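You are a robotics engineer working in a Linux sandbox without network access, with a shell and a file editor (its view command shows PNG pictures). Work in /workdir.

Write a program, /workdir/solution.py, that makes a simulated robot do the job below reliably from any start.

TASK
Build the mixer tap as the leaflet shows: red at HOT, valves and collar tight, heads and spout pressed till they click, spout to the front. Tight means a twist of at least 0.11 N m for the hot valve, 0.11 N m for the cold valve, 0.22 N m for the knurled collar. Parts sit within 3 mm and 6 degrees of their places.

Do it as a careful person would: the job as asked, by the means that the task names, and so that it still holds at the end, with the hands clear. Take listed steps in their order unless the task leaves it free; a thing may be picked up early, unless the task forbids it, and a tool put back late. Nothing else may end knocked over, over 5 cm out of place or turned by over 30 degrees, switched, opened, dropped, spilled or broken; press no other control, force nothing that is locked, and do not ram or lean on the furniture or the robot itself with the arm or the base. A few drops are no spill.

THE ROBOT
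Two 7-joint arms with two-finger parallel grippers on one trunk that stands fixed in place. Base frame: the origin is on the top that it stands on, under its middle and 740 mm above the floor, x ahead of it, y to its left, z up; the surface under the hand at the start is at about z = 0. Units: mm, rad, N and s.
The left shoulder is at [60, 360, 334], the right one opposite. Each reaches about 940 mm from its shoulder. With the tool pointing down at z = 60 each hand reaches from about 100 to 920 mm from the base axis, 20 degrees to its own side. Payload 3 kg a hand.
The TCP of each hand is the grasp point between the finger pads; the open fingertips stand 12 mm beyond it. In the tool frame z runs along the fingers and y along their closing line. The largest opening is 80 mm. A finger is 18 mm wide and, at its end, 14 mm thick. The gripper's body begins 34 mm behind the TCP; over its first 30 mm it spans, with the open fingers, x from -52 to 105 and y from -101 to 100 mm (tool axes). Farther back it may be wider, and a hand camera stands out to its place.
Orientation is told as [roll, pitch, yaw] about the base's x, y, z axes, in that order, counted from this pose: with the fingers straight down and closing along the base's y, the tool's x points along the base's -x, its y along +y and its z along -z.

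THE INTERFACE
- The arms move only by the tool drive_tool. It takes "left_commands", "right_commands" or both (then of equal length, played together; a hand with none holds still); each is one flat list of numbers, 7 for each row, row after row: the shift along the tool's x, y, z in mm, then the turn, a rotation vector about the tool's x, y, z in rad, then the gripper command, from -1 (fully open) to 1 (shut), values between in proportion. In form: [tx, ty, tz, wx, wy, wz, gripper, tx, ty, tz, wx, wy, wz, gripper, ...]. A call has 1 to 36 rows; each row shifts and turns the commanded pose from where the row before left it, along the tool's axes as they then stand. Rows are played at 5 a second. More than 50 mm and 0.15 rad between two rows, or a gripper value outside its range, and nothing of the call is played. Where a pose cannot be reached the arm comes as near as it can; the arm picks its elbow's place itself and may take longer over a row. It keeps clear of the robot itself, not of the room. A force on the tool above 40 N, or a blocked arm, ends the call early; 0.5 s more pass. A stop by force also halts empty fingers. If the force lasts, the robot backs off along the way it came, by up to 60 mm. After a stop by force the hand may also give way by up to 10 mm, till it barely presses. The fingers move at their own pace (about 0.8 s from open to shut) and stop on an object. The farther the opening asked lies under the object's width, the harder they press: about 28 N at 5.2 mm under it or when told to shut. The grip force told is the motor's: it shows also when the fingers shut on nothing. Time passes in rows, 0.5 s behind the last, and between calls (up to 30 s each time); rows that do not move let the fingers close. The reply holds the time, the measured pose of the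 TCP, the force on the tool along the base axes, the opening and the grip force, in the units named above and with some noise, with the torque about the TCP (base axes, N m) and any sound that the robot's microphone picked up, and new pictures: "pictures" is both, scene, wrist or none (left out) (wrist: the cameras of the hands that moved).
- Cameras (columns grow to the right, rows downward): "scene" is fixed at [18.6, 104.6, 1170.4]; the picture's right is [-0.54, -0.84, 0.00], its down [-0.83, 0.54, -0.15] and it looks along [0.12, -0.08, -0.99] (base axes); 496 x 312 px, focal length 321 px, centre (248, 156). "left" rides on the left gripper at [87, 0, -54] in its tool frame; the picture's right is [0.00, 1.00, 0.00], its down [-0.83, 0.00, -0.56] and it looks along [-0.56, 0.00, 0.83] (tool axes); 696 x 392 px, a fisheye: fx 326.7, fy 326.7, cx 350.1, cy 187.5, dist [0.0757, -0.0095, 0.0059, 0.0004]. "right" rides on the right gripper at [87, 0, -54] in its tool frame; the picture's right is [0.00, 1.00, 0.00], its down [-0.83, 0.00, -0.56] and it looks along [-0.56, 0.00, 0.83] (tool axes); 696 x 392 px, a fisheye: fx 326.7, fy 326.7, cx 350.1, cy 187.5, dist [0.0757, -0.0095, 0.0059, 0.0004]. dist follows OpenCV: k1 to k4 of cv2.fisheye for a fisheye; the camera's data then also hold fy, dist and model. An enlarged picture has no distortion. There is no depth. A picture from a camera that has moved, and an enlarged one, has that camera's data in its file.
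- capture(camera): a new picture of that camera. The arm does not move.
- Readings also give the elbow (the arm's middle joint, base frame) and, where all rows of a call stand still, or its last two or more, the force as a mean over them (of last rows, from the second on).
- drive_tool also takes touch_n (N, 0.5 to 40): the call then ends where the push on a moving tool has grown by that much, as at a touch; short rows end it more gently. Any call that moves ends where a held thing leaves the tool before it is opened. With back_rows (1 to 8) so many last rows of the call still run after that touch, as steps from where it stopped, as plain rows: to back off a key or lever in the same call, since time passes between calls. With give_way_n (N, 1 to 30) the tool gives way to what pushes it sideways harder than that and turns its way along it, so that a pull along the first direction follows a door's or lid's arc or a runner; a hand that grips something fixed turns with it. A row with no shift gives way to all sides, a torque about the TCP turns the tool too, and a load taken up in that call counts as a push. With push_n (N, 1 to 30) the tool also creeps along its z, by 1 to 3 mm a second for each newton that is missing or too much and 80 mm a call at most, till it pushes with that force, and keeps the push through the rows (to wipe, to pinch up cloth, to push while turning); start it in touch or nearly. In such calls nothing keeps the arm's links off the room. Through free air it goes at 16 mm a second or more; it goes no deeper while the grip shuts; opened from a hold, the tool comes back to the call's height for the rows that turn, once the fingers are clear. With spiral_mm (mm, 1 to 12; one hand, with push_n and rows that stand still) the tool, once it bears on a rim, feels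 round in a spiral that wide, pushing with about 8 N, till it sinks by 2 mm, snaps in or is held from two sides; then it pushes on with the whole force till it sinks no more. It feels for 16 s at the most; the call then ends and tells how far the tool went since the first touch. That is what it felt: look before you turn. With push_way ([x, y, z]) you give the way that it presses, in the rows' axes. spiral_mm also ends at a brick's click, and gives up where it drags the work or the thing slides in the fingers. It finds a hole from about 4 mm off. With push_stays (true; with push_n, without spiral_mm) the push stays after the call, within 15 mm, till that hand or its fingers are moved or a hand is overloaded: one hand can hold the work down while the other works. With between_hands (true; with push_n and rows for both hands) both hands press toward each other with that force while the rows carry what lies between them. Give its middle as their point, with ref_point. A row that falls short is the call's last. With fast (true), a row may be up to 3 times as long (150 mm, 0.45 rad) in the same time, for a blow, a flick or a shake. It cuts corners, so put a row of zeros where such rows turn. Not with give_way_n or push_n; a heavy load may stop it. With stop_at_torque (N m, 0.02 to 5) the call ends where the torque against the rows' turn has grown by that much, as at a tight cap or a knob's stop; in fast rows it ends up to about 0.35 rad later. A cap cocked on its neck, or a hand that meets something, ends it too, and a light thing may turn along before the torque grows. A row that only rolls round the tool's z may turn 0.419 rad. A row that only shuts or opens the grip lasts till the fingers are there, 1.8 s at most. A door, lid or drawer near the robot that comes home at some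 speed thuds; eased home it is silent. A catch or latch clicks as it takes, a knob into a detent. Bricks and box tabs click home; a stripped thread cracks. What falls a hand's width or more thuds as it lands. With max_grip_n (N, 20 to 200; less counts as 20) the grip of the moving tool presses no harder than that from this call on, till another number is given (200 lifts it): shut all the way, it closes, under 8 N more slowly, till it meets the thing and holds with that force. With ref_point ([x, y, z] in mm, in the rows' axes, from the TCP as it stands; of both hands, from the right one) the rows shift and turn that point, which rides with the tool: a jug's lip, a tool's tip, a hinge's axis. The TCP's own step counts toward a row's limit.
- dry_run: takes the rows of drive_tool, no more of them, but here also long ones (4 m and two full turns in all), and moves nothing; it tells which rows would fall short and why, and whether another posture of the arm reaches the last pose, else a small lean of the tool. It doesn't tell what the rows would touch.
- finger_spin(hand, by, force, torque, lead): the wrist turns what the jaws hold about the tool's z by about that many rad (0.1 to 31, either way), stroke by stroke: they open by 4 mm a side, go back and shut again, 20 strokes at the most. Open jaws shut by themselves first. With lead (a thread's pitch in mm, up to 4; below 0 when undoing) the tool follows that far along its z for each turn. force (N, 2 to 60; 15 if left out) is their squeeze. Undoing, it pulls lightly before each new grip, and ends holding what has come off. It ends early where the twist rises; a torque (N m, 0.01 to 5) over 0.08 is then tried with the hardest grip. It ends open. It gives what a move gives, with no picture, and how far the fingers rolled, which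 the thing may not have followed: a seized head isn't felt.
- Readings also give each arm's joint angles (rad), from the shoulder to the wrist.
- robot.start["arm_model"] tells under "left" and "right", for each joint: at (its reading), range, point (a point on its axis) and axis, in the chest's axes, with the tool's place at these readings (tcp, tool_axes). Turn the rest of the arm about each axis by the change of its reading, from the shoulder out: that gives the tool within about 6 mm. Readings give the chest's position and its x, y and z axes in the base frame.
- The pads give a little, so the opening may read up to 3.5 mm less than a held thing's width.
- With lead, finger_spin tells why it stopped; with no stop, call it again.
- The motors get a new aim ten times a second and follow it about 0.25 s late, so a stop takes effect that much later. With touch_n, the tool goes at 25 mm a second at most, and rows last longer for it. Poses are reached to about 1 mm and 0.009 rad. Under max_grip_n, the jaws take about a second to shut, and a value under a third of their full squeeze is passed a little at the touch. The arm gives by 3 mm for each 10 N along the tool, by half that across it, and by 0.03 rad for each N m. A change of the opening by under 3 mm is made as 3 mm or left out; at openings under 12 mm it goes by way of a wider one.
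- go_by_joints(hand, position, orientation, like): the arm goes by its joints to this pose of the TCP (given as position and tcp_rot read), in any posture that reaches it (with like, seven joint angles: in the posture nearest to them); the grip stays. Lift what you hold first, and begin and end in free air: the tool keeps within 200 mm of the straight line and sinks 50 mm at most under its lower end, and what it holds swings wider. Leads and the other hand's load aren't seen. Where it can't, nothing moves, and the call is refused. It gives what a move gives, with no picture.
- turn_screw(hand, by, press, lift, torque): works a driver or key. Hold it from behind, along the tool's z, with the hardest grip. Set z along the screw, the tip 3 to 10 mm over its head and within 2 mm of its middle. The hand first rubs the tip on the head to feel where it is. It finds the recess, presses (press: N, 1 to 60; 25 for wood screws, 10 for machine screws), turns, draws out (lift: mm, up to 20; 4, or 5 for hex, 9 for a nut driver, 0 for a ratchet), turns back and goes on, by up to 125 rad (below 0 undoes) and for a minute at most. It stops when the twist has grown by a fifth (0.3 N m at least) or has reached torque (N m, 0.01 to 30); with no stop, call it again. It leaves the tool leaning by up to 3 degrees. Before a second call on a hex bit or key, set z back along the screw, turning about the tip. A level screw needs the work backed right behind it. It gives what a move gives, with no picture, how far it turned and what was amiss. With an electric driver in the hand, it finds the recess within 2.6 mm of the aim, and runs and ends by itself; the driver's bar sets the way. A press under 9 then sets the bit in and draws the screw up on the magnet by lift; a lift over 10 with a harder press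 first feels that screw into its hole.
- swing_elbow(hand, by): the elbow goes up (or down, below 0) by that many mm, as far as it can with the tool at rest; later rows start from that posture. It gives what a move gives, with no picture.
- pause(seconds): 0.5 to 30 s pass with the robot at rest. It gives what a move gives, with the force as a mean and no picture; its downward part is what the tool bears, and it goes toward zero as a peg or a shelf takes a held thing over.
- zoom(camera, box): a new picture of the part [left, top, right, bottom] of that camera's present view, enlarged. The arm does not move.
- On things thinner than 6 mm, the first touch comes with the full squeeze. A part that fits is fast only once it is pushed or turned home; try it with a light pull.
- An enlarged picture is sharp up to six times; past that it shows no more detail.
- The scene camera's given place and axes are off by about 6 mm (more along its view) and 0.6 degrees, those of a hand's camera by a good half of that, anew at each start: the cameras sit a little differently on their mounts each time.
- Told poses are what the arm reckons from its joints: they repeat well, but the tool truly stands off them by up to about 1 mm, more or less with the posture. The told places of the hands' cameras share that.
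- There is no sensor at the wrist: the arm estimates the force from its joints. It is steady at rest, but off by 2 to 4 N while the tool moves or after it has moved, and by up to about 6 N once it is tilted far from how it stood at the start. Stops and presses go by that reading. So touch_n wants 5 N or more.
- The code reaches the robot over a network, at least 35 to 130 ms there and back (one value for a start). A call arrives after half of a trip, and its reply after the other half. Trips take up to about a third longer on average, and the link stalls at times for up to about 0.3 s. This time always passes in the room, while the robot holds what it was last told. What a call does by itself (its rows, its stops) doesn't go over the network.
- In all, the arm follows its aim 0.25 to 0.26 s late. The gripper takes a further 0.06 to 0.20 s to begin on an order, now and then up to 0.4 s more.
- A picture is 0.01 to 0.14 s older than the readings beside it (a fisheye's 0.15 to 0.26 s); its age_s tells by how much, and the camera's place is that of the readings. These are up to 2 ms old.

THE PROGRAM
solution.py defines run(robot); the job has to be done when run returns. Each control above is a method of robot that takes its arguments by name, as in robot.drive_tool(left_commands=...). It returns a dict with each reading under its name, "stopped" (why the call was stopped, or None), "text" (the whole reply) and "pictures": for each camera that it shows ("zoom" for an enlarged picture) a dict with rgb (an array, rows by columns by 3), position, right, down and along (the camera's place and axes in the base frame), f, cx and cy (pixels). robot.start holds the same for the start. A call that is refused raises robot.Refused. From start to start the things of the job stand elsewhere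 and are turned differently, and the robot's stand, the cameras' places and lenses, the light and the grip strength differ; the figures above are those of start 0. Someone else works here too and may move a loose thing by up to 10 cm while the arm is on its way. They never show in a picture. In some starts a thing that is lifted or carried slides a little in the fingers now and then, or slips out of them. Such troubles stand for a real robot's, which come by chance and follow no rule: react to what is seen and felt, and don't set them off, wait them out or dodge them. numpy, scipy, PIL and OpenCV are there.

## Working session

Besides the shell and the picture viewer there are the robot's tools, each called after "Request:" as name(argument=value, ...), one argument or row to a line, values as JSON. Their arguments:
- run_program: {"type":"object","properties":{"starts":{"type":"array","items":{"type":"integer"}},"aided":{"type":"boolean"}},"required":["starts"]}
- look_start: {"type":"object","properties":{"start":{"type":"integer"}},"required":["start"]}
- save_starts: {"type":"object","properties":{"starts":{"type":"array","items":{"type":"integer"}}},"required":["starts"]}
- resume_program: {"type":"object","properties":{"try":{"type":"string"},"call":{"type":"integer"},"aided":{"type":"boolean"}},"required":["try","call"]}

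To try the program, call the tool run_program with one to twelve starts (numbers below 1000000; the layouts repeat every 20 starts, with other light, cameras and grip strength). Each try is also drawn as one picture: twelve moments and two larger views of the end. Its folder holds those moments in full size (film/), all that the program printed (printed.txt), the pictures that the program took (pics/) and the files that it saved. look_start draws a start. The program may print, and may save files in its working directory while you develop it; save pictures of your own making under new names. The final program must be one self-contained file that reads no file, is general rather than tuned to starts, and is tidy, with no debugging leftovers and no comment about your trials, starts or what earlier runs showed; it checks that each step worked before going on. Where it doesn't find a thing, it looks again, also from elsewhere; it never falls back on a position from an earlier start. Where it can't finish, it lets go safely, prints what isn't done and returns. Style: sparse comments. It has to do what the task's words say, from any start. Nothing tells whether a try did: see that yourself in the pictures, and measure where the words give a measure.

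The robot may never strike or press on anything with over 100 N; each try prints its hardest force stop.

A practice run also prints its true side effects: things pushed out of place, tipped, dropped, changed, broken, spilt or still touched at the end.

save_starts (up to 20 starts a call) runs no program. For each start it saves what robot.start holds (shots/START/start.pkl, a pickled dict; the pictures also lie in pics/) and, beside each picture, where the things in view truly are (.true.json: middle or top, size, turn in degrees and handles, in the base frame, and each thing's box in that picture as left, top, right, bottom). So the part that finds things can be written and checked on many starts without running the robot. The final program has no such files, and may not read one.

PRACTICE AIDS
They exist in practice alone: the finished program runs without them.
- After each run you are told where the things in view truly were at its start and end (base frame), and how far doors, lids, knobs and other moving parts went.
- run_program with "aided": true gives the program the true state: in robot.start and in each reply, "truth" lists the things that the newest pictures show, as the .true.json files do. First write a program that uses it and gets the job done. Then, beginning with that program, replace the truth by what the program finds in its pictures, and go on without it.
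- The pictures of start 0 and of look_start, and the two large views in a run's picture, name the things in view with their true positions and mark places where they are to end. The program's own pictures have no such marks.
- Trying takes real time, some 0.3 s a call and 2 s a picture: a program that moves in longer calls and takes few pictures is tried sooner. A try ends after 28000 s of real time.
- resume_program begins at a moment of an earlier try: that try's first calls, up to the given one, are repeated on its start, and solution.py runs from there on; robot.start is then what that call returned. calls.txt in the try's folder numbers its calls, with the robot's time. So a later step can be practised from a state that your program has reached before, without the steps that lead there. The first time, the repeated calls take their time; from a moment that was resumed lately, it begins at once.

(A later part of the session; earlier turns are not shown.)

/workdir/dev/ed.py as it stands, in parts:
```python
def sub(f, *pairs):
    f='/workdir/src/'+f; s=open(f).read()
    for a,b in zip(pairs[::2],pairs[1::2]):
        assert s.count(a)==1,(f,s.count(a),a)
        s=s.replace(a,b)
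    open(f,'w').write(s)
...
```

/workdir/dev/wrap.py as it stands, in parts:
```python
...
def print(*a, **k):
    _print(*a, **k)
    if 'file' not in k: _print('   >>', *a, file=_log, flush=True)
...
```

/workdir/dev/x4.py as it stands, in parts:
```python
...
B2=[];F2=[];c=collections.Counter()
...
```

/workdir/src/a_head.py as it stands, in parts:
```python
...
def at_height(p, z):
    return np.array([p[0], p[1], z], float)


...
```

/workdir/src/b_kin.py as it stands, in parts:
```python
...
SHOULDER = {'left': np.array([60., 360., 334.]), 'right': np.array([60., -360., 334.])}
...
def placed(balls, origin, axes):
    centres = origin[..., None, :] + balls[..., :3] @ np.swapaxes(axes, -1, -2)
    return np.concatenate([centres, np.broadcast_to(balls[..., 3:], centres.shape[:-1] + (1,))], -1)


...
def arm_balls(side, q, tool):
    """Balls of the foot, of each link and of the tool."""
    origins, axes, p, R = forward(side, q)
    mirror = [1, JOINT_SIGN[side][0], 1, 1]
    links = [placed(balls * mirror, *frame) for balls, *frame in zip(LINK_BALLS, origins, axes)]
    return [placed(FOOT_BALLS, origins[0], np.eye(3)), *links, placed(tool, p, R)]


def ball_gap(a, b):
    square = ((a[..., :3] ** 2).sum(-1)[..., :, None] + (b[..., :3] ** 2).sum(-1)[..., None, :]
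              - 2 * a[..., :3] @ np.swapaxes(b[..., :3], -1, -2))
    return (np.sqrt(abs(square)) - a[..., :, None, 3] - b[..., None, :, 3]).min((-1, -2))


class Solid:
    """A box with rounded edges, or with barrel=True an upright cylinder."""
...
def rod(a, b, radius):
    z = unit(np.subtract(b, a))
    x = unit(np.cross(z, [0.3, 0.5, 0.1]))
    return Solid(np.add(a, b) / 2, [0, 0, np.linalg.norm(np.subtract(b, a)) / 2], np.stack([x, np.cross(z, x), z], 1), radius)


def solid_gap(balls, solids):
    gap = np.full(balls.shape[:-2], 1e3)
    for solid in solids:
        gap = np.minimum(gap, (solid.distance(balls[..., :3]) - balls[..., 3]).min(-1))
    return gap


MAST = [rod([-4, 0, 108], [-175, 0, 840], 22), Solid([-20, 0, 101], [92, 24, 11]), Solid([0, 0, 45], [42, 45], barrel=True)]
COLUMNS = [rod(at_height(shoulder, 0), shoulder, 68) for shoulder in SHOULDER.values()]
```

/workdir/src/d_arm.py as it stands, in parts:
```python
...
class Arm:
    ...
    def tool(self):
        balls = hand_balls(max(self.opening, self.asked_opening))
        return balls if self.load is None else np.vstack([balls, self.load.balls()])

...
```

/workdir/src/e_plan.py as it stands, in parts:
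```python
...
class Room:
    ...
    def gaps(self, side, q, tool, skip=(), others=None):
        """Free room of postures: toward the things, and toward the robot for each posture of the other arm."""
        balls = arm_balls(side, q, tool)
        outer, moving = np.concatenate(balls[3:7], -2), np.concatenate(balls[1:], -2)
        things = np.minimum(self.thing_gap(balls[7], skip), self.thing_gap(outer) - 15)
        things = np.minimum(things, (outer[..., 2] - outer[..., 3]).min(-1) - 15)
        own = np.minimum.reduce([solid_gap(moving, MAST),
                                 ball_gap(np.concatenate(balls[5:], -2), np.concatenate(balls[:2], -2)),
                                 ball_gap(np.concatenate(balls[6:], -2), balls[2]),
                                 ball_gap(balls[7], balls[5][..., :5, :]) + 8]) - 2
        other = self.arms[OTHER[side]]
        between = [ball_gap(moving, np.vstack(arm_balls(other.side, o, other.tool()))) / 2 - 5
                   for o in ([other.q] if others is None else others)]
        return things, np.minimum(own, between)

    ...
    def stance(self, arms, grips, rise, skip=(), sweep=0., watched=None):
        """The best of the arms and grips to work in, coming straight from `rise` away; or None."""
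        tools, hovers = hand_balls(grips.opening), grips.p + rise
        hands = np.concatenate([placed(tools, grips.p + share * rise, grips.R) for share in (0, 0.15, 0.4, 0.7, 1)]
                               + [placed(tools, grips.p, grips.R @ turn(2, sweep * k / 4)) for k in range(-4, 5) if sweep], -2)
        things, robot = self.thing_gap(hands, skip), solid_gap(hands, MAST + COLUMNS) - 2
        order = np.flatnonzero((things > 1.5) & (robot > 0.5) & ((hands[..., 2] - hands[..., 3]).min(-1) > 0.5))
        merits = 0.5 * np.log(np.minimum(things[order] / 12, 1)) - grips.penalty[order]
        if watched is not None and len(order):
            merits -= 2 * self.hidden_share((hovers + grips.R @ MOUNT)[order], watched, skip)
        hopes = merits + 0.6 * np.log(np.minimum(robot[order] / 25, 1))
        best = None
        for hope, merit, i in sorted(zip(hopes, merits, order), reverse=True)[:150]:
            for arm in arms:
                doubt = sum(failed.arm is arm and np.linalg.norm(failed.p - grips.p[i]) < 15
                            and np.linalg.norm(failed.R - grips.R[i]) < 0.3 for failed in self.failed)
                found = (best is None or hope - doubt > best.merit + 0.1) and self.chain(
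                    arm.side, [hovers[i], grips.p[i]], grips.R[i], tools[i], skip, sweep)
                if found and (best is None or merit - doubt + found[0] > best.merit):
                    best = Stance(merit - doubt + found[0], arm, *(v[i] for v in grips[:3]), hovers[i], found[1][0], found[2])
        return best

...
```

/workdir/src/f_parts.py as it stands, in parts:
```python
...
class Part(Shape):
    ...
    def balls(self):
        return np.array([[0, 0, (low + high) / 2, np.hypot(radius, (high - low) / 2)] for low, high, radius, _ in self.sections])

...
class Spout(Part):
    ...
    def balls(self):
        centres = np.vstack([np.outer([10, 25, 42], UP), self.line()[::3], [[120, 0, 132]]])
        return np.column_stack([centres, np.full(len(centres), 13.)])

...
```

```bash
cd /workdir && cat src/i_handling.py src/j_job.py; cat dev/wrap.py dev/mk.sh dev/ed.py dev/mkres.sh dev/res.py
```

```text
# ---------------------------------------------------------------- fetching

Plan = namedtuple('Plan', 'merit pick')


class Handler:
    """Takes parts from the bench and brings them over their places."""

    def __init__(self, room, bench):
        self.room, self.bench, self.arms = room, bench, list(room.arms.values())

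    def pick_stance(self, arms, part, grips, sweep=0.):
        rim = part.middle + 8 * UP + 12 * heading(ROUND[::6])
        return self.room.stance(arms, grips, part.approach(grips.R), [part.name], sweep, rim)

    def place_stance(self, arm, load):
        part = load.part
        axes = (self.bench.axes @ turn(2, [np.pi])) if isinstance(part, Spout) else turn(2, ROUND[::2])
        grips = load.grips(self.bench.seat(part.seat) + part.rest * UP, axes, part.width + 14)
        return self.room.stance([arm], grips, (part.entry + 48 - part.rest) * UP, [part.name, 'seats'])

    def plan(self, part):
        """The best way to take a part so that it can be fitted without a new grip; or None."""
        best = None
        for grips in part.grips():
            for arm in self.arms:
                hopeless = best is not None and -grips.penalty[0] < best.merit
                pick = None if hopeless else self.pick_stance([arm], part, grips)
                place = pick and self.place_stance(arm, Load(part, pick.p, pick.R))
                if place and (best is None or pick.merit + place.merit > best.merit):
                    best = Plan(pick.merit + place.merit, pick)
        return best

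    def look_closely(self, arm, part):
        score, foot, axes = part.refit(arm.view_of(part, part.foot, part.axes))
        note('look', part.name, score, foot, foot - part.foot, axes[:, 0], axes[:, 2])
        if score < 0.45:
            raise Missing(f'the {part.name} is not where it was')
        self.bench.note(part, foot, axes)

    def descend(self, stance, p, R):
        """Goes down to a pose near the stance's own, feeling for anything in the way."""
        arm, hover = stance.arm, p + stance.hover - stance.p
        self.room.failed.append(stance)
        arm.reach(hover, R)
        if not arm.in_reach([(hover + p) / 2, p], R):
            raise Setback(f'the {arm.side} arm falls short')
        arm.way_out = hover
        if arm.line(p, R, step=5, touch_n=10)['stopped'] or np.linalg.norm(arm.p - p) > 4:
            raise Setback(f'the {arm.side} hand met something')
        self.room.failed.pop()
        arm.settle(p, R)

    def take(self, part, stance):
        arm, hold = stance.arm, Load(part, stance.p, stance.R)
        arm.set_opening(stance.opening)
        self.room.take_up(stance)
        self.look_closely(arm, part)
        p, R = hold.tool_pose(part.foot, part.axes)
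        if self.room.thing_gap(placed(arm.tool(), p, R), [part.name]) < 0:
            raise Setback(f'no room at the {part.name}')
        self.descend(stance, p, R)
        arm.set_opening(0)
        if arm.opening < 5:
            raise Missing(f'the fingers missed the {part.name}')
        arm.load = Load(part, arm.p, arm.R)
        arm.load.centre()
        del self.room.solids[part.name]
        arm.reach(arm.p + part.lift * UP, arm.R, step=6)
        arm.withdraw()
        self.check_hold(arm)
        return arm

    def check_hold(self, arm):
        load = arm.load
        score, foot, axes = load.look(arm)
        note('hold', score, foot - load.foot, Rotation.from_matrix(axes @ load.axes.T).as_rotvec() * 57.3, truly(arm))
        if score > 0.5 and (isinstance(load.part, Spout) or np.linalg.norm(foot - load.foot) > 2):
            load.foot, load.axes = foot, axes
            note('updated', truly(arm))

    def let_go(self, arm):
        load, arm.load = arm.load, None
        self.bench.note(load.part, arm.p + arm.R @ load.foot, arm.R @ load.axes)
        arm.set_opening(min(arm.opening + 16, 80))
        if isinstance(load.part, Spout):
            arm.way_out = arm.p + load.part.approach(arm.R) / 2
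        arm.withdraw()

    def free_spots(self, part):
        """Bare spots of the bench in easy reach, the roomiest first."""
        spots = GRID[::20, ::20][self.bench.bare[::20, ::20]]
        spots = spots[(abs(spots[:, 0] - 410) < 130) & (abs(spots[:, 1]) < 620)]
        room = self.room.thing_gap(np.column_stack([spots + 110 * UP, np.full(len(spots), 110.)])[:, None], [part.name])
        merit = np.minimum(room, 30) - np.linalg.norm(spots - part.foot, axis=1) / 30
        return spots[[i for i in np.argsort(-merit) if room[i] > 10]]

    def spare_place(self, arm, load):
        """A stance in which to put a part down where it can be taken well; or None."""
        part = load.part
        for spot in self.free_spots(part)[:24:3]:
            for swings in [ROUND[::2]] if part.stands else ROUND[::6, None]:
                axes = turn(2, swings) @ part.axes
                feet = at_height(spot, part.middle[2]) - axes[..., 2] * part.height / 2
                stance = self.room.stance([arm], load.grips(feet, axes, 80), HOVER * UP, [part.name])
                if stance and stance.merit > -1.5:
                    moved = copy(part)
                    moved.foot, moved.axes = stance.p + stance.R @ load.foot, stance.R @ load.axes
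                    plan = self.plan(moved)
                    if plan and plan.merit > -2:
                        return stance
        return None

    def put_down(self, stance):
        arm = stance.arm
        self.room.take_up(stance)
        self.descend(stance, stance.p + 8 * UP, stance.R)
        arm.line(stance.p - 6 * UP, stance.R, step=1.5, touch_n=6)
        self.let_go(arm)

    def move_out(self, part, least=-np.inf):
        """Moves a part that lies badly to a free spot, if there is a hold with more than that merit."""
        pick = self.pick_stance(self.arms, part, part.awkward_grips(self.room.random))
        note('move_out', part.name, pick and pick.merit)
        if not pick or pick.merit < least or not self.spare_place(pick.arm, Load(part, pick.p, pick.R)):
            return False
        arm = self.take(part, pick)
        self.put_down(required(self.spare_place(arm, arm.load), f'no free spot for the {part.name}'))
        return True

    def fetch(self, part):
        plan = self.plan(part)
        note('=====', part.name, plan and plan.merit)
        if (plan is None or plan.merit < -2.5) and self.move_out(part, plan.merit + 1.5 if plan else -np.inf):
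            plan = self.plan(part)
        return self.take(part, required(plan, f'no hand can get at the {part.name}').pick)

    def bring(self, arm):
        """Carries the held part over its seat."""
        stance = required(self.place_stance(arm, arm.load), f'the {arm.load.part.name} cannot be brought to its seat')
        self.room.take_up(stance)
        upright = stance.R @ arm.load.axes
        self.check_hold(arm)
        return stance, upright


# ---------------------------------------------------------------- building

FINGERTIP = 12.
PITCH = 2.
STROKE = np.pi / 3


class Builder:
    """The leaflet's steps, each checked and tried again after a setback."""

    def __init__(self, robot):
        readings = dict(robot.start)
        self.robot = robot
        self.room = Room({side: Arm(robot, side, readings) for side in OTHER})
        self.arms = list(self.room.arms.values())
        self.stages = [[Valve('hot valve', HOT, 'red'), Valve('cold valve', COLD, 'blue')],
                       [Shroud('hot shroud', HOT), Shroud('cold shroud', COLD)],
                       [Head('hot head', HOT, 'red'), Head('cold head', COLD, 'blue')],
                       [Bush('bush', MIDDLE)], [Collar('collar', MIDDLE)], [Spout('spout', MIDDLE)]]
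        self.undone = sum(self.stages, [])
        self.bench = Bench(self.room, self.undone)
        self.hands = Handler(self.room, self.bench)

    def aim(self, arm, part):
        """The seat's axis, measured from where the hand stands if it shows a clear rim."""
        spot = self.bench.seat(part.seat)
        if part.target is not None:
            doubt = 4 if isinstance(part, Valve) else 0.8
            score, found, _ = part.target.trace(arm.close_up(spot + part.entry * UP, 30), upright, spot[:2], [doubt] * 2, 2 * doubt)
            note('aim', score, found, found - spot)
            if score > 0.5 and flat_distance(found, spot) < 2.5 * doubt:
                spot = self.bench.measured[part.seat] = found
        return spot

    def insert(self, stance, axes):
        arm, load, part = stance.arm, stance.arm.load, stance.arm.load.part

        def proud():
            note('foot', arm.p + arm.R @ load.foot)
            return (arm.p + arm.R @ load.foot)[2] - part.rest

        p, R = load.tool_pose(self.aim(arm, part) + (part.entry + 5) * UP, axes)
        self.hands.descend(stance, p, R)
        arm.way_out, arm.clicked = stance.hover, False
        arm.line(p - (part.entry + 6 - part.rest) * UP, R, step=2, touch_n=6)
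        if proud() > (part.entry - part.rest - 5 if part.clicks else 2.5):
            arm.push_down(10, spiral_mm=4)
        if part.clicks:
            for _ in range(3):
                if not arm.clicked and proud() < part.entry - part.rest - 3:
                    arm.push_down(30, give_way_n=3)
        if not (arm.clicked if part.clicks else proud() < 2.5):
            raise Setback(f'the {part.name} did not go home')
        proud()
        self.bench.loose.remove(part)
        self.hands.let_go(arm)

    def stand_over(self, part, sweep=0.):
        grips = grips_at(self.bench.seat(part.seat) + (part.home + part.grip_height + 2) * UP, ROUND, 0, part.width + 10)
        stance = required(self.room.stance(self.arms, grips, HOVER * UP, [part.name, 'seats'], sweep), f'no room over the {part.name}')
        stance.arm.set_opening(stance.opening)
        self.room.take_up(stance)
        return stance

    def feel_height(self, stance, part):
        """The height of a fitted part's foot, from a light touch on its top."""
        arm, offset = stance.arm, part.height + FINGERTIP
        arm.set_opening(1)
        self.hands.descend(stance._replace(hover=stance.p), at_height(stance.p, arm.p[2]), stance.R)
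        arm.way_out = stance.hover
        arm.line(at_height(stance.p, part.home + offset - 4), stance.R, step=2, touch_n=7)
        height = arm.p[2] - offset
        arm.withdraw()
        note('felt', part.name, height)
        return height

    def tighten(self, part):
        """Screws the part down stroke by stroke until the torque has stopped the hand twice."""
        stance = self.stand_over(part, STROKE / 2 + 0.1)
        arm, proud = stance.arm, self.feel_height(stance, part) - part.home
        arm.set_opening(stance.opening)
        self.hands.descend(stance, stance.p + proud * UP, stance.R)
        lead, stops = PITCH * STROKE / (2 * np.pi), 0
        for left in np.arange(proud, -3, -lead):
            arm.roll_to(stance.R @ turn(2, -STROKE / 2 - 0.1))
            arm.set_opening(0)
            if arm.roll(STROKE, lead * (left > 0), stop_at_torque=part.twist)['stopped']:
                stops += 1 + bool(arm.roll(0.2, stop_at_torque=part.twist)['stopped'])
            arm.set_opening(stance.opening)
            if stops >= 2:
                break
        note('strokes', left, stops)
        arm.roll_to(stance.R)
        arm.withdraw()
        self.confirm_home(stance, part)

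    def confirm_home(self, stance, part):
        height = self.feel_height(stance, part)
        self.bench.note(part, self.bench.seat(part.seat) + height * UP, np.eye(3))
        if abs(height - part.home) > 1.5:
            raise Setback(f'the {part.name} is not home')

    def fit(self, part):
        if part in self.bench.loose:
            holder = next((arm for arm in self.arms if arm.load), None)
            if holder is None and part.name not in self.room.solids:
                self.bench.find_again(part)
            self.insert(*self.hands.bring(holder or self.hands.fetch(part)))
        if part.twist:
            self.tighten(part)
        if isinstance(part, Bush):
            self.confirm_home(self.stand_over(part), part)
        done(self, part)
        self.undone.remove(part)

    def back_off(self):
        for arm in self.arms:
            if arm.load is None and arm.asked_opening < 5:
                arm.set_opening(min(arm.opening + 14, 80))
            arm.withdraw()

    def persist(self, step, part=None):
        for tries_left in range(2, -1, -1):
            try:
                self.back_off()
                return step(part) if part else step()
            except (Setback, self.robot.Refused) as setback:
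                note('SETBACK', setback)
                if isinstance(setback, Missing):
                    self.room.solids.pop(part.name, None)
                if not tries_left:
                    raise

    def build(self):
        for arm in self.arms:
            arm.calibrate()
        self.persist(self.bench.survey)
        for stage in self.stages:
            for part in sorted(stage, key=lambda part: not part.stands):
                self.persist(self.fit, part)

    def finish(self):
        self.back_off()
        for arm in self.arms:
            self.room.park(arm)


def run(robot):
    builder = Builder(robot)
    try:
        builder.build()
    except (Setback, robot.Refused) as setback:
        print(f'Stopped: {setback}. Not fitted: {", ".join(part.name for part in builder.undone)}.')
    builder.finish()


import pickle as _pk, sys as _sys, time as _time, os as _os
np.set_printoptions(precision=2, suppress=True, linewidth=170)
_log = open('log.txt', 'w'); _views = []
def note(*a):
    print('   #', *[round(float(x), 2) if isinstance(x, (float, np.floating)) else x for x in a], file=_log, flush=True)
_print = print
def print(*a, **k):
    _print(*a, **k)
    if 'file' not in k: _print('   >>', *a, file=_log, flush=True)
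class _Spy:
    def __init__(s, robot): s.robot = robot; s.start = robot.start; s.Refused = robot.Refused; s.n = 0; s.truth = None
    def __getattr__(s, name):
        def call(**kw):
            side = kw.get('hand') or kw.get('camera') or ('left' if 'left_commands' in kw else 'right' if 'right_commands' in kw else None)
            f = _sys._getframe(1); who = []
            while f and f.f_code.co_name != 'run':
                if f.f_code.co_name not in ('call', 'drive', 'enlarged', '_saving_fit', 'persist', 'fit', 'build'): who.append(f.f_code.co_name)
                f = f.f_back
            args = {k: (len(v) // 7 if k.endswith('commands') else np.round(v, 2).tolist()) for k, v in kw.items() if k not in ('hand', 'camera', 'position', 'orientation', 'box', 'like', 'pictures')}
            head = f"{s.n + 1} {'<'.join(who[:3])} {name[:5]} {(side or ' ')[0]} {args if name in ('finger_spin',) or len(args) > 1 else ''}"
            try: r = getattr(s.robot, name)(**kw)
            except s.robot.Refused as e:
                s.n += 1; _print(head, 'REFUSED', e, np.round(kw.get('like', 0), 2), file=_log, flush=True); raise
            s.n += 1
            if r.get('truth') and r['pictures']: s.truth = r['truth']
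            extra = [x[:400] for x in r['text'].split('\n') if not x.startswith(('left_', 'right_', 'chest', 'time_s', 'left joints', 'right joints', 'head pan', 'stops so far', 'taken')) and 'times; it has' not in x]
            if name == 'pause' and not extra: return r
            if side and side + '_position' in r:
                g = lambda k: r[side + '_' + k]
                _print(head, r['time_s'], g('position'), g('tcp_rot'), 'F', g('contact_force'), 'Tz', g('torque')[2], 'w', g('grip_width'), 'q', np.round(g('joint angles'), 2), *extra, file=_log, flush=True)
            else: _print(head, *extra, file=_log, flush=True)
            return r
        return call
def _thing(robot, part, near):
    t = robot.truth; t = t['things'] if isinstance(t, dict) else t
    t = [x for x in t or [] if x['name'].split()[-1] == part.name.split()[-1]]
    return min(t, key=lambda x: np.linalg.norm(np.array(x['centre']) - near)) if t else None
def truly(arm):
    load = arm.load; c = arm.p + arm.R @ (load.foot + load.axes @ ([61, 0, 112] if isinstance(load.part, Spout) else load.part.height / 2 * UP)); x = _thing(arm.robot, load.part, c)
    return '' if x is None else f"TRUE off {((x['centre'] - c) @ arm.R).round(1)} tilt {x['tilt']} vs {np.degrees(np.arccos(min(1, (arm.R @ load.axes)[2, 2]))):.0f}"
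def done(builder, part):
    arm = min(builder.arms, key=lambda a: a.p[2]); arm.view_of(part, part.foot, part.axes); x = _thing(arm.robot, part, part.middle)
    note('DONE', part.name, part.foot, x and (x['centre'], x['yaw'], x['tilt'], x['foot_top_z']))
_fit = Builder.fit
def _saving_fit(self, part):
    b = self.bench
    if not any(a.load for a in self.arms):
        _pk.dump(dict(parts={p.name: (p.foot, p.axes) for p in sum(self.stages, [])}, mounts={a.side: (a.mount, a.mount_axes) for a in self.arms}, bench=(b.centre, b.axes, b.measured), bare=b.bare[::20, ::20],
                  solids={k: [(s.centre, s.half, s.axes, s.radius, s.barrel) for s in v] for k, v in self.room.solids.items()}, loose=[p.name for p in b.loose], undone=[part.name] + [p.name for p in self.undone if p is not part]), open(f'state_{self.robot.n}.pkl', 'wb'))
    return _fit(self, part)
Builder.fit = _saving_fit
_run = run
def run(robot):
    spy = _Spy(robot); camera = Arm.camera; _os.makedirs('views', exist_ok=True)
    def saving(self, picture):
        v = camera(self, picture)
        if picture is not self.lens:
            _views.append(dict(v.__dict__, rgb=cv2.imencode('.jpg', picture['rgb'][..., ::-1], [1, 96, cv2.IMWRITE_JPEG_SAMPLING_FACTOR, cv2.IMWRITE_JPEG_SAMPLING_FACTOR_444])[1], call=spy.n, side=self.side, tool_p=self.p, tool_R=self.R, load=self.load and (self.load.part.name, self.load.foot.copy(), self.load.axes.copy()), opening=self.opening, truth=spy.truth,
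                               who=[_sys._getframe(i).f_code.co_name for i in (2, 3, 4)], qs={k: self.readings[k + '_joint angles'] for k in OTHER}))
        return v
    Arm.camera = saving
    try: _run(spy)
    finally:
        _pk.dump(_views, open('views.pkl', 'wb')); note('cpu', _time.process_time())
cd /workdir; cat src/[a-z]_*.py $@ dev/wrap.py > solution.py
def sub(f, *pairs):
    f='/workdir/src/'+f; s=open(f).read()
    for a,b in zip(pairs[::2],pairs[1::2]):
        assert s.count(a)==1,(f,s.count(a),a)
        s=s.replace(a,b)
    open(f,'w').write(s)
def between(f,a,b,new):
    f='/workdir/src/'+f; s=open(f).read(); assert s.count(a)==1,(f,s.count(a),a)
    i=s.index(a); j=s.index(b,i+1) if b else len(s)
    open(f,'w').write(s[:i]+new+s[j:])
# mkres.sh RUN CALL : build a solution that resumes from state_CALL.pkl
cd /workdir; python -c "print('STATE =',open('runs/$1/state_$2.pkl','rb').read())" > tmp/state.py; sh dev/mk.sh tmp/state.py dev/res.py $3

def _resumed_build(self):
    import pickle
    st = pickle.loads(STATE)
    parts = {p.name: p for p in self.undone}
    for n, (f, a) in st['parts'].items(): parts[n].foot, parts[n].axes = f, a
    for arm in self.arms: arm.mount, arm.mount_axes = st['mounts'][arm.side]
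    self.room.solids = {k: [Solid(*s) for s in v] for k, v in st['solids'].items()}
    b = self.bench; b.centre, b.axes, b.measured = st['bench']; b.bare = np.kron(st['bare'], np.ones((20, 20), bool))[:GRID.shape[0], :GRID.shape[1]]
    b.loose = [parts[n] for n in st['loose']]; self.undone = [parts[n] for n in st['undone']]
    for part in list(self.undone): self.persist(self.fit, part)
Builder.build = _resumed_build
_init = Builder.__init__
def _resumed_init(self, robot):
    robot.start['pictures'] = {s: robot.robot.capture(camera=s)['pictures'][s] for s in OTHER}; robot.n += 2
    _init(self, robot)
Builder.__init__ = _resumed_init
```

```bash
cd /workdir && cat dev/lib.py dev/fake.py dev/sm.py dev/lg.py dev/show.py dev/t_hold.py; ls runs runs/025* | head -80
```

```text
import pickle,glob,json,os,sys
from mont import mont
for f in sorted(glob.glob('/workdir/src/[a-z]_*.py')): exec(compile(open(f).read(),f,'exec'))
np.set_printoptions(precision=2,suppress=True,linewidth=170)
def asview(d):
    v=View.__new__(View); v.__dict__.update(d); v.rgb=v.rgb.astype(np.float32); return v
def ortho(v,P0,ex,ey,hx,hy,res,grid=5,gamma=1):
    xs=np.arange(-hx,hx,res); ys=np.arange(hy,-hy,-res)
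    P=np.array(P0)+xs[None,:,None]*np.array(ex)+ys[:,None,None]*np.array(ey)
    uv=v.project(P).astype(np.float32)
    im=(255*(cv2.remap(v.rgb,uv[...,0],uv[...,1],cv2.INTER_LINEAR)[...,::-1]/255)**gamma).astype(np.uint8)
    if grid:
        o=im.copy()
        for g in range(-int(hx//grid)*grid,int(hx),grid):
            u=int((g+hx)/res); cv2.line(o,(u,0),(u,im.shape[0]),(255,0,0),1); cv2.putText(im,str(g),(u+2,12),0,0.35,(0,0,255),1)
        for g in range(-int(hy//grid)*grid,int(hy),grid):
            w=int((hy-g)/res); cv2.line(o,(0,w),(im.shape[1],w),(255,0,0),1); cv2.putText(im,str(g),(2,w-2),0,0.35,(0,0,255),1)
        im=cv2.addWeighted(im,0.75,o,0.25,0)
    return im
def survey_data(i):
    out,zooms,truth=pickle.load(open(f'/workdir/data/s{i}.pkl','rb'))
    return [asview(v) for v in out],[asview(v) for v in zooms],truth
def overlay(v,p,foot,axes,half=40,size=320):
    c=foot+axes[:,2]*p.height/2; k=size/2/half/v.scale(c)
    M=np.column_stack([k*np.eye(2),size/2-k*v.project(c)])
    im=cv2.warpAffine(v.rgb[...,::-1].astype(np.uint8),M,(size,size))
    rs=[(z,r) for z,r,_ in p.rings] or [(z,s[2]) for s in p.sections for z in s[:2]]
    for z,r in rs:
        uv=v.project(foot+(r*heading(ROUND)+z*UP)@axes.T)*k+M[:,2]
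        for u in uv: cv2.circle(im,tuple(np.int32(u*16)),8,(0,255,0),-1,cv2.LINE_AA,4)
    return im
def run_views(name):
    vs=pickle.load(open(f'/workdir/runs/{name}/views.pkl','rb'))
    for d in vs: d['rgb']=cv2.imdecode(d['rgb'],1)[...,::-1]
    return [asview(d) for d in vs]
def tag(v):
    im=np.ascontiguousarray(np.nan_to_num(v.rgb[...,::-1]).astype(np.uint8)); cv2.putText(im,f'{v.call} {v.who[v.who[0]=="view_of"]}',(8,34),0,1.1,(0,255,255),2); return im
def marked(v,part,foot,axes,k=1,col=(0,255,0),im=None):
    im=cv2.resize(np.nan_to_num(v.rgb[...,::-1]).astype(np.uint8),None,fx=k,fy=k) if im is None else im
    P=part.marks((v.position-foot)@axes)[0]
    for u in (v.project(foot+P@axes.T)+.5)*k-.5: cv2.circle(im,tuple(np.int32(u*16)),16,col,-1,cv2.LINE_AA,4)
    return im
def part_named(n):
    K={'valve':Valve,'shroud':Shroud,'head':Head,'bush':Bush,'collar':Collar,'spout':Spout}[n.split()[-1]]
    return K(n,0,{'hot':'red','cold':'blue'}[n.split()[0]] if K in (Valve,Head) else None)
from lib import *
class FakeRobot:
    Refused=RuntimeError
    def __init__(s,i): s.start=pickle.load(open(f'/workdir/shots/{i}/start.pkl','rb'))
def world(i):
    robot=FakeRobot(i); rd=dict(robot.start); arms={s:Arm(robot,s,rd) for s in OTHER}
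    for s in OTHER: rd[s+'_joint angles']=PARKED[0]
    room=Room(arms); V,Z,T=survey_data(i)
    T0=json.load(open(f'/workdir/shots/{i}/pics/000_scene.true.json'))['things']
    lf=[x for x in T0 if x['name']=='leaflet'][0]; la=np.radians(lf['yaw']+90); le=at_height(lf['centre'],0)-96.5*heading(la)
    sp=[x for x in T if 'swan' in x['name']][0]['centre']; tap=np.array([sp[0]-42,sp[1]+250,0.])
    parts=[Valve('hot valve',HOT,'red'),Valve('cold valve',COLD,'blue'),Shroud('shroud 1',HOT),Shroud('shroud 2',COLD),Head('hot tap head',HOT,'red'),Head('cold tap head',COLD,'blue'),Bush('spout bush',0),Collar('knurled collar',0),Spout('spout',0)]
    b=Bench(room,parts); b.set_fittings((tap,0.),(tap+[40,290,0],0.),(tap+[103,-250,0],0.),(le,la))
    sh=[x for x in T if x['name']=='valve shroud']
    for p in parts[:-1]:
        x=sh.pop() if isinstance(p,Shroud) else [x for x in T if x['name']==p.name][0]
        if x['tilt']>45:
            fits=[p.identify(v,v.project(np.array(x['centre']))) for v in Z if v.thing['name']==p.name]
            _,f,a=max(fits,key=lambda f:f[0]); b.note(p,at_height(x['centre'],11.3)-29*a[:,2],a)
        else: b.note(p,at_height(x['centre'],x['foot_top_z'][0]),np.eye(3))
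    b.note(parts[-1],tap+[103,-250,3],turn(2,np.pi))
    return room,b,parts
import re,sys,glob
for d in sorted(sum((glob.glob(f'/workdir/runs/{a}*/') for a in sys.argv[1:]),[]),key=lambda d:(d.split('_')[0],int(d.split('start')[1][:-1]))):
    try: L=open(d+'log.txt').read().split('\n')
    except FileNotFoundError: continue
    done=[l for l in L if '# DONE' in l]; n='0'
    print(d.split('/')[-2],'done',len(done),[l[5:] for l in L if '# cpu' in l],'refusals',sum('REFUSED' in l for l in L),'spirals',sum('spiral_mm' in l for l in L), 'spout yaw',[re.findall(r'\], (-?[\d.]+), ',l) for l in done if 'spout' in l])
    for l in L:
        if re.match(r'\d+ ',l): n=l.split()[0]
        if re.search('SETBACK|>>|move_out|drag',l) and l.startswith(' '): print('   ',n,l.strip()[:170])
        elif 'heard' in l and not re.search('push_down.*heard: snap$',l): print('   ',l[:40],l[l.index('heard'):][:80])
        elif re.search('above 40|blocked|left the|leaves|slid',l): print('   ',l[:40],l[l.index(' q [')+48:][:200])
import re,sys,glob
L=open(glob.glob('/workdir/runs/*'+sys.argv[1]+'/log.txt')[0]).read().split('\n')
a=sys.argv[2] if len(sys.argv)>2 else '.'; b=sys.argv[3] if len(sys.argv)>3 else 'zzzz'
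i=[k for k,l in enumerate(L) if re.search(a,l)][0] if not a.startswith('-') else int(a)
for n,l in enumerate(L[i:]):
    if n and re.search(b,l): break
    if re.match(r'\d+ (jump|close_up|picture|in_reach|settle|calibrate)',l) and not re.search('REFUSED|sound|stopped|short',l): continue
    l=re.sub(r' q \[[^]]*\]','',l); l=re.sub(r'\] \[[^]]*\] F','] F',l); l=re.sub("'(left|right)_commands'",'n',l); l=re.sub(r", 'push_way': \[[^]]*\]",'',l)
    l=re.sub(r'\(\w+ hand\): the force on the tool changed by as much as was asked.*?tool got',r'TOUCH',l)
    print(l.replace(' drive','').replace("'",'')[:330])
from lib import *
name,a,b=sys.argv[1],int(sys.argv[2]),int(sys.argv[3])
vs=[v for v in run_views(name) if a<=v.call<=b]
mont([tag(v) for v in vs],'/workdir/tmp/a.png',int(sys.argv[4]) if len(sys.argv)>4 else 5,int(sys.argv[5]) if len(sys.argv)>5 else 330)
from lib import *
word=sys.argv[1]; ims=[]
for run in sys.argv[2:]:
    for v in run_views(run):
        if 'look' in v.who and v.load and word in v.load[0]:
            part=part_named(v.load[0]); L=Load.__new__(Load); L.part=part; _,L.foot,L.axes=v.load
            class A: p=v.tool_p; R=v.tool_R; view_of=lambda *a: v
            s,f,a=L.look(A)
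            print(run,v.call,part.name,round(float(s),2),f-L.foot,Rotation.from_matrix(a@L.axes.T).as_rotvec()*57.3)
            ims.append(marked(v,part,A.p+A.R@f,A.R@a))
mont(ims[:12],'/workdir/tmp/a.png',6,280)
runs:
002_start12
003_start18
004_start1
004_start18
004_start8
004_start9
005_start17
006_start17
007_start17
008_start17
009_start18
009_start2
010_start0
011_start0
012_start0
012_start1
013_start0
013_start1
013_start2
013_start3
013_start4
013_start5
013_start6
013_start7
013_start8
013_start9
014_start10
014_start11
014_start12
014_start13
014_start14
014_start15
014_start16
014_start17
014_start18
014_start19
015_start17
016_start17
017_start17
018_start17
019_start17
020_start17
021_start17
021_start2
021_start4
022_start17
023_start17
024_start17
025_start0
025_start1
025_start10
025_start11
025_start12
025_start2
025_start3
025_start4
025_start5
025_start6
025_start7
025_start9
026_start7
027_start7
028_start7

runs/025_start0:
calls.txt
film
film.png
log.txt
pics
printed.txt
solution.py
state_127.pkl
state_275.pkl
state_410.pkl
state_439.pkl
state_478.pkl
state_514.pkl
state_550.pkl
```

```bash
cd /workdir && sh dev/mk.sh && python dev/sm.py 025
```

```text
025_start0 done 7 ['cpu 83.37'] refusals 7 spirals 6 spout yaw []
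    583 # SETBACK the bush did not go home
    611 # move_out collar -3.68
    620 # SETBACK no room at the collar
    620 # move_out collar None
    620 # SETBACK no hand can get at the collar
    620 # move_out collar -3.64
    634 line<reach<take drive r  985.3 [186. topped in row 3 (right hand): the held thing left the tool; the commanded pose is now the measured one
    634 # SETBACK the collar slipped out of the fingers
    634 >> Stopped: the collar slipped out of the fingers. Not fitted: collar, spout.
025_start1 done 0 ['cpu 24.53'] refusals 0 spirals 3 spout yaw []
    130 # SETBACK the cold valve did not go home
    141 # SETBACK the cold valve did not go home
    152 # SETBACK the cold valve did not go home
    152 >> Stopped: the cold valve did not go home. Not fitted: hot valve, cold valve, hot shroud, cold shroud, hot head, cold head, bush, collar, spout.
025_start2 done 8 ['cpu 56.97'] refusals 7 spirals 3 spout yaw []
    258 # move_out hot valve -0.17
    594 # SETBACK no free way for the left arm
    743 # SETBACK the right hand was held up
    746 # SETBACK the right arm was stopped on its way
    748 # SETBACK the spout slipped out of the fingers
    748 >> Stopped: the spout slipped out of the fingers. Not fitted: spout.
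025_start3 done 0 ['cpu 22.19'] refusals 0 spirals 3 spout yaw []
    132 # SETBACK the hot valve did not go home
    144 # SETBACK the hot valve did not go home
    156 # SETBACK the hot valve did not go home
    156 >> Stopped: the hot valve did not go home. Not fitted: hot valve, cold valve, hot shroud, cold shroud, hot head, cold head, bush, collar, spout.
025_start4 done 9 ['cpu 45.84'] refusals 0 spirals 3 spout yaw [['-90.0']]
    224 # SETBACK the hot valve did not go home
    377 line<withdraw<take drive r  610.5 [3 topped in row 1 (right hand): the held thing left the tool; the commanded pose is now the measured one
    377 # SETBACK the cold shroud slipped out of the fingers
025_start5 done 0 ['cpu 33.87'] refusals 0 spirals 0 spout yaw []
    105 # SETBACK the cold valve is not where it was
    125 # SETBACK the cold valve is not where it was
    141 # SETBACK the cold valve is not where it was
    141 >> Stopped: the cold valve is not where it was. Not fitted: hot valve, cold valve, hot shroud, cold shroud, hot head, cold head, bush, collar, spout.
025_start6 done 1 ['cpu 37.39'] refusals 0 spirals 0 spout yaw []
    209 # SETBACK the cold valve is not where it was
    225 # SETBACK the cold valve is not where it was
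    245 # SETBACK the cold valve is not where it was
    245 >> Stopped: the cold valve is not where it was. Not fitted: cold valve, hot shroud, cold shroud, hot head, cold head, bush, collar, spout.
025_start7 done 3 ['cpu 48.25'] refusals 0 spirals 1 spout yaw []
    359 # move_out cold shroud -1.19
    371 # SETBACK the right arm falls short
    380 # SETBACK the right arm falls short
    380 # move_out cold shroud -1.18
    386 # SETBACK the right arm falls short
    386 >> Stopped: the right arm falls short. Not fitted: cold shroud, hot head, cold head, bush, collar, spout.
025_start9 done 2 ['cpu 45.56'] refusals 0 spirals 1 spout yaw []
    372 # SETBACK the right arm falls short
    372 # move_out hot shroud -1.91
    378 # SETBACK the right arm falls short
    378 # move_out hot shroud -2.22
    388 # SETBACK the left arm falls short
    388 >> Stopped: the left arm falls short. Not fitted: hot shroud, cold shroud, hot head, cold head, bush, collar, spout.
025_start10 done 9 ['cpu 53.09'] refusals 0 spirals 2 spout yaw [['-90.0']]
    239 # move_out cold valve -1.5
    600 # SETBACK the left arm falls short
025_start11 done 0 ['cpu 24.17'] refusals 0 spirals 0 spout yaw []
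    123 line<reach<take drive r  112.7 [314. topped in row 3 (right hand): the held thing left the tool; the commanded pose is now the measured one
    123 # SETBACK the right hand was held up
    134 # SETBACK the right hand met something
    145 # SETBACK the right hand met something
    145 >> Stopped: the right hand met something. Not fitted: hot valve, cold valve, hot shroud, cold shroud, hot head, cold head, bush, collar, spout.
025_start12 done 6 ['cpu 48.36'] refusals 4 spirals 1 spout yaw []
    454 # SETBACK the right arm falls short
    461 # SETBACK the right arm falls short
    474 # SETBACK the right hand met something
    474 >> Stopped: the right hand met something. Not fitted: bush, collar, spout.
```

View /workdir/runs/025_start4/film.png

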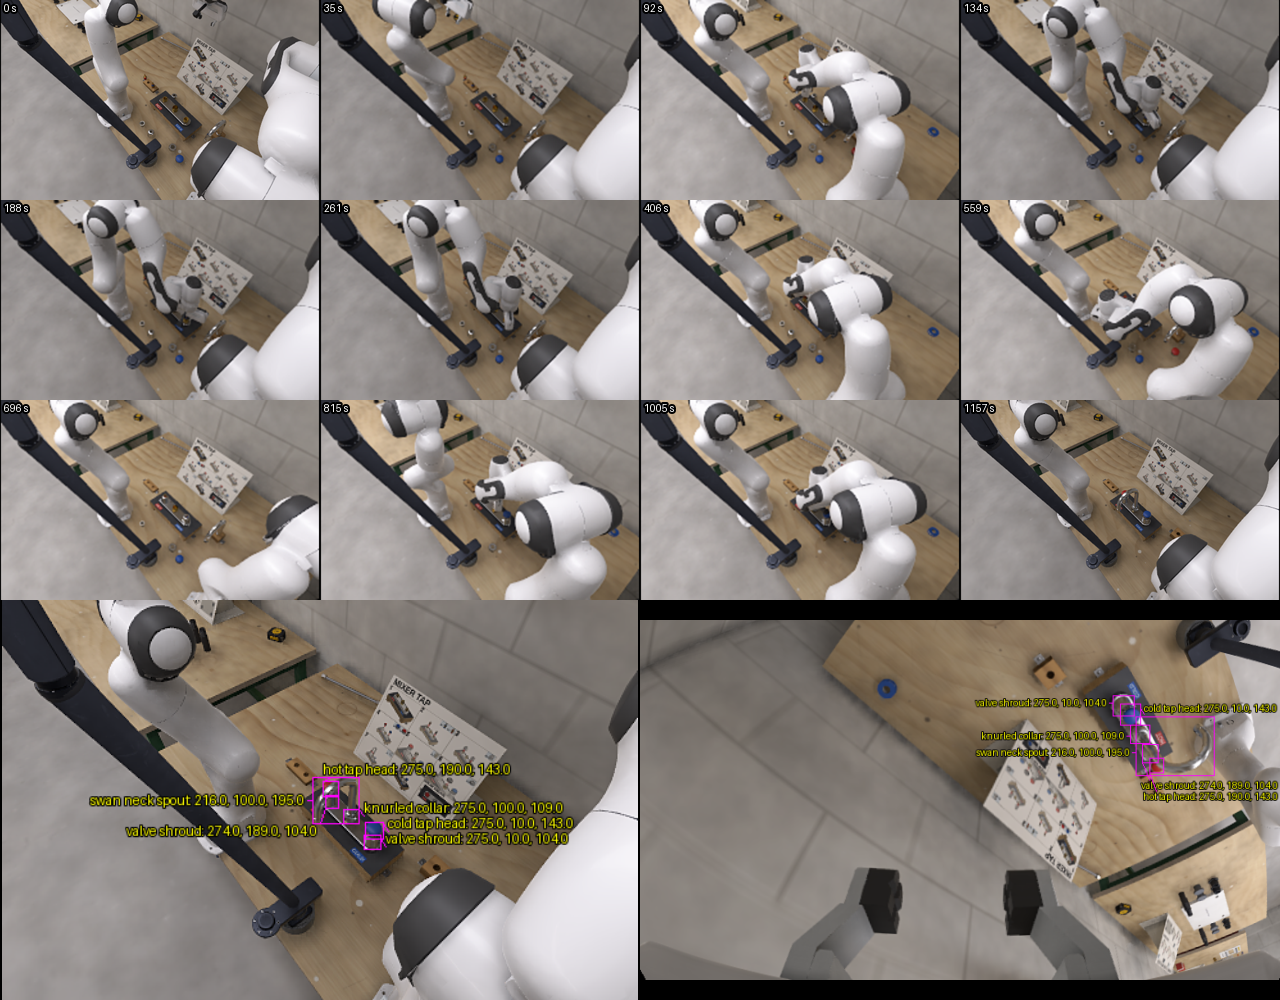

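```bash
cd /workdir/dev && cat x3.py | cut -c1-260 | head -40; echo ------; cat x4.py | cut -c1-260 | head -40; ls; ls ../tmp
```

```text
from lib import *
import re
D=pickle.load(open('../runs/026_start7/probe.pkl','rb'))
H=hand_balls(50); S=MAST+COLUMNS; names=['mast','bar','post','colL','colR']
B=[];F=[];X=[]
for s,p,R,t in D:
    m=re.search(r'\(row (\d+): ([^;]*); short by ([\d.]+)',t)
    if m is None: F+=[(s,at_height(p,z),R) for z in range(12,251,14)]
    else:
        k=int(m[1])
        F+=[(s,at_height(p,250-7*j),R) for j in range(0,k-2,2)]
        if 'another posture' in t: F.append((s,at_height(p,12),R))
        elif 'body' in m[2] and k>1: B.append((s,at_height(p,250-7*(k-1)+float(m[3])),R))
        else: X.append((s,at_height(p,12),R))
def near(p,R):
    b=placed(H,p,R); g=np.array([x.distance(b[:,:3])-b[:,3] for x in S]); i,j=np.unravel_index(g.argmin(),g.shape); return names[i],j,g.min(),b[j]
if __name__=='__main__':
    rows=sorted([(near(p,R)[:3]+(s,p.round(),near(p,R)[3].round())) for s,p,R in B],key=lambda r:r[:3])
    for r in rows: print(r[0],H[r[1]],round(r[2]),r[3][0],r[4],r[5][:3])
    import collections; best=collections.defaultdict(lambda:99)
    for s,p,R in F:
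        n,j,g,b=near(p,R); best[n,tuple(H[j])]=min(best[n,tuple(H[j])],g)
    for k in sorted(best): 
        if best[k]<30: print(k[0],np.array(k[1]),round(best[k]))
------
from x3 import *
import collections
B2=[];F2=[];c=collections.Counter()
for s,p,way,R,t in pickle.load(open('../runs/028_start7/probe.pkl','rb')):
    m=re.search(r'\(row (\d+): ([^;]*); short by ([\d.]+)',t); c[s,m and (min(3,int(m[1])),m[2][:30])]+=1
    k=int(m[1]) if m else 37
    F2+=[(s,p-5*way*(j-2),R) for j in range(2,k-1)]
    if m and k>2 and 'meet' in m[2]: B2.append((s,p-way*(5*(k-2)-float(m[3])),R,m[2][-4:]))
if __name__=='__main__':
    print(c.most_common(8))
    rows=sorted([(near(p,R)[:3]+(s,p.round(),near(p,R)[3].round(),w)) for s,p,R,w in B2],key=lambda r:(r[6],r[3],r[5][2]))
    for r in rows[::2]: d=r[5][:2]-[60,360]; print(r[6],r[3][0],r[0],H[r[1]].astype(int),round(r[2]),'z',int(r[5][2]),'ang',int(np.degrees(np.arctan2(d[1],d[0]))))
    ims=[]
    for v in run_views("027_start7")+run_views("028_start7"):
        im=tag(v); b=MAST[1]
        C=np.array([[i,j,k] for i in (-1,1) for j in (-1,1) for k in (-1,1)]); uv=v.project(b.centre+C*b.half).astype(int)
        for i in range(8):
            for j in range(i):
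                if abs(C[i]-C[j]).sum()==2: cv2.line(im,tuple(uv[i]),tuple(uv[j]),(0,255,0),1)
        for z in (0,90): cv2.polylines(im,[v.project(42*heading(ROUND)+z*UP).astype(np.int32)],True,(0,0,255),1)
        ims.append(im)
    mont(ims,'/workdir/tmp/a.png',2,640)
ba.pkl
ba.py
base.py
e1.py
e2.py
e3.py
e4.py
e5.py
ed.py
exp_lib.py
fake.py
fing.py
guard.py
kin.py
lg.py
lg.sh
lib.py
meas.py
mk.sh
mkres.sh
mont.py
res.py
s1.py
segs.npy
show.py
sm.py
t_hold.py
t_ident.py
t_mount.py
t_plan.py
t_prof.py
t_shape.py
t_shape2.py
t_surv.py
t_way.py
t_ways.py
t_why.py
wrap.py
x1.py
x2.py
x3.py
x4.py
x5.py
a.png
b.png
c.png
exp.py
o1
o2
scenes.png
scenes0.png
scenes1.png
state.py
w1
w2
```

```bash
cd /workdir/dev && python - <<'E'
from ed import *
sub('b_kin.py','''MAST = [rod([-4, 0, 108], [-175, 0, 840], 22), Solid([-20, 0, 101], [92, 24, 11]), Solid([0, 0, 45], [42, 45], barrel=True)]
COLUMNS = [rod(at_height(shoulder, 0), shoulder, 68) for shoulder in SHOULDER.values()]
''','''MAST = [rod([-4, 0, 108], [-175, 0, 840], 22), Solid([-20, 0, 101], [92, 24, 11]),
        Solid([0, 0, 0], [42, 90], barrel=True), Solid([0, 0, 0], [56, 25], barrel=True)]
PLINTHS = [Solid(at_height(shoulder, 0), [101, 150], barrel=True) for shoulder in SHOULDER.values()]
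COLUMNS = [rod(at_height(shoulder, 0), shoulder, 68) for shoulder in SHOULDER.values()]
''')
sub('e_plan.py','''own = np.minimum.reduce([solid_gap(moving, MAST),''','''own = np.minimum.reduce([solid_gap(moving, MAST), solid_gap(np.concatenate(balls[5:], -2), PLINTHS),''',
'''between = [ball_gap(moving, np.vstack(arm_balls(other.side, o, other.tool()))) / 2 - 5''','''between = [0.7 * (ball_gap(moving, np.vstack(arm_balls(other.side, o, other.tool()))) - 26)''',
'solid_gap(hands, MAST + COLUMNS)','solid_gap(hands, MAST + PLINTHS + COLUMNS)')
E
cat t_plan.py; cat > x6.py <<'E'
from x4 import *
S2=MAST+PLINTHS+COLUMNS
def g(p,R): return float(solid_gap(placed(H,p,R),S2))-2
print('boundary',np.sort([g(b[1],b[2]) for b in B+B2]).round())
f=np.sort([g(b[1],b[2]) for b in F+F2]); print('free',len(f),f[:60].round())
E
python x6.py
```

```text
from fake import *
import time
def back(g): return 65*unit(UP-g.R[...,2])
for i in map(int,sys.argv[1:]):
    room,b,parts=world(i); t=time.time(); out=[]
    goals=[(90,88),(-90,88),(90,81),(-90,81),(90,126),(-90,126),(0,94),(0,99),(0,78)]
    order=list(range(9))
    if parts[0].axes[2,2]<0.5: order[:2]=[1,0]
    for k in order:
        part=parts[k]; g=b.on_tap(*goals[k]); best=None; anyp=None
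        rim=part.middle+12*heading(ROUND[::6])+8*UP
        for G in part.grips():
            if best and -G.penalty[0]<best[0]: break
            for arm in room.arms.values():
                pick=room.stance([arm],G,back(G),[part.name],watched=rim)
                if not pick: continue
                load=Load(part,pick.p,pick.R)
                place=room.stance([arm],load.grips(g,turn(2,[np.pi] if k==8 else ROUND[::2]),part.width+12),65*UP,[part.name,'seats'])
                if place and (best is None or pick.merit+place.merit>best[0]): best=(pick.merit+place.merit,arm.side[0],G.penalty[0])
        if not best or best[0]<-2:
            G=part.awkward_grips(room.random)
            pick=room.stance(room.arms.values(),G,back(G),[part.name],watched=rim)
            if pick: anyp=(pick.merit,pick.R[2,0],pick.R[2,1],pick.p[2],pick.opening,float(room.thing_gap(placed(hand_balls(pick.opening),pick.p,pick.R),[part.name])))
            out.append('VVSSHHBCP'[k]+('%s%.1f/%.1f'%(best[1],best[0],best[2]) if best else '')+(' relay %.1f t%.2f l%.2f z%d w%d gap%.0f;'%anyp if anyp else ' NONE;'))
        b.note(part,g,turn(2,np.pi))
    print(i,*out,round(time.time()-t))
boundary [-37. -35. -32. -29. -29. -29. -29. -29. -28. -28. -27. -26. -25. -25. -25. -25. -25. -24. -23. -22. -22. -21. -19. -18. -18. -18. -18. -18. -17. -17. -17. -17. -17.
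 -17. -17. -16. -16. -16. -15. -15. -15. -14. -14. -13. -13. -13. -13. -12. -12. -12. -11. -11. -11. -10. -10. -10.  -9.  -9.  -9.  -9.  -9.  -8.  -8.  -8.  -8.  -8.
  -8.  -8.  -8.  -8.  -8.  -8.  -8.  -8.  -8.  -8.  -8.  -8.  -7.  -7.  -7.  -7.  -7.  -7.  -7.  -7.  -7.  -7.  -7.  -7.  -7.  -7.  -7.  -7.  -7.  -7.  -6.  -6.  -6.
  -6.  -6.  -6.  -6.  -6.  -6.  -6.  -6.  -6.  -6.  -6.  -6.  -5.  -5.  -5.  -5.  -5.  -5.  -5.  -5.  -5.  -5.  -5.  -5.  -5.  -5.  -4.  -4.  -4.  -4.  -4.  -4.  -4.
  -4.  -4.  -4.  -4.  -4.  -4.  -4.  -4.  -4.  -4.  -3.  -3.  -3.  -3.  -3.  -3.  -3.  -3.  -3.  -3.  -3.  -3.  -3.  -3.  -3.  -3.  -3.  -3.  -3.  -3.  -2.  -2.  -2.
  -2.  -2.  -2.  -2.  -2.  -2.  -2.  -2.  -2.  -2.  -2.  -2.  -2.  -2.  -2.  -2.  -2.  -2.  -2.  -2.  -2.  -2.  -2.  -2.  -2.  -2.  -2.  -2.  -2.  -1.  -1.  -1.  -1.
  -1.  -1.  -1.  -1.  -1.  -1.  -1.  -1.  -1.  -1.  -1.  -1.  -1.  -1.  -1.  -1.  -1.  -1.  -1.  -1.  -1.  -1.  -1.  -1.  -1.  -0.  -0.  -0.  -0.  -0.  -0.  -0.  -0.
  -0.  -0.  -0.  -0.  -0.  -0.  -0.   0.   0.   0.   0.   0.   0.   0.   0.   0.   0.   0.   0.   0.   1.   1.   1.   1.   1.   1.   1.   1.   1.   1.   1.   1.   1.
   1.   1.   1.   1.   1.   1.   1.   1.   2.   2.   2.   2.   2.   2.   2.   2.   2.   2.   2.   2.   2.   2.   3.   3.   3.   3.   4.   4.   4.   4.   4.   4.   4.
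   4.   4.   4.   4.   5.   5.   5.   5.   5.   5.   5.   5.   5.   6.   6.   6.   6.   6.   6.   6.   6.   6.   6.   6.   6.   6.   7.   7.   7.   7.   7.   7.   8.
   8.   8.   8.   8.   9.   9.  10.  10.  10.  10.  11.  11.  11.  11.  12.  12.  12.  13.  13.  13.  13.  14.  14.  14.  14.  15.  15.  15.  16.  16.  16.  16.  17.
  17.  17.  18.  18.  18.  19.  20.  20.  20.  21.  21.  22.  22.  22.  22.  23.  24.  24.  24.  24.  25.  26.  26.  26.  26.  27.  27.  27.  27.  28.  28.  29.  29.
  29.  30.  30.  30.  30.  30.  31.  31.  31.  31.  32.  32.  33.  34.  34.  34.  34.  34.  35.  36.  37.  38.  39.  39.  40.  41.  43.  46.  46.  47.  47.  47.  48.
  48.  49.  50.  50.  53.  53.  54.  55.  57.  57.  59.  62.  66.  67.  70.  72.  72.  73.  77.  82.  88.  88.  89. 114. 129. 130. 131.]
free 15560 [-32. -32. -32. -29. -29. -29. -29. -29. -29. -28. -28. -28. -28. -28. -28. -28. -28. -28. -28. -28. -27. -27. -27. -27. -27. -27. -27. -26. -26. -26. -26. -26. -26.
 -26. -26. -25. -25. -25. -25. -25. -25. -25. -25. -25. -25. -25. -25. -25. -25. -25. -25. -24. -24. -24. -24. -23. -23. -23. -23. -23.]
```

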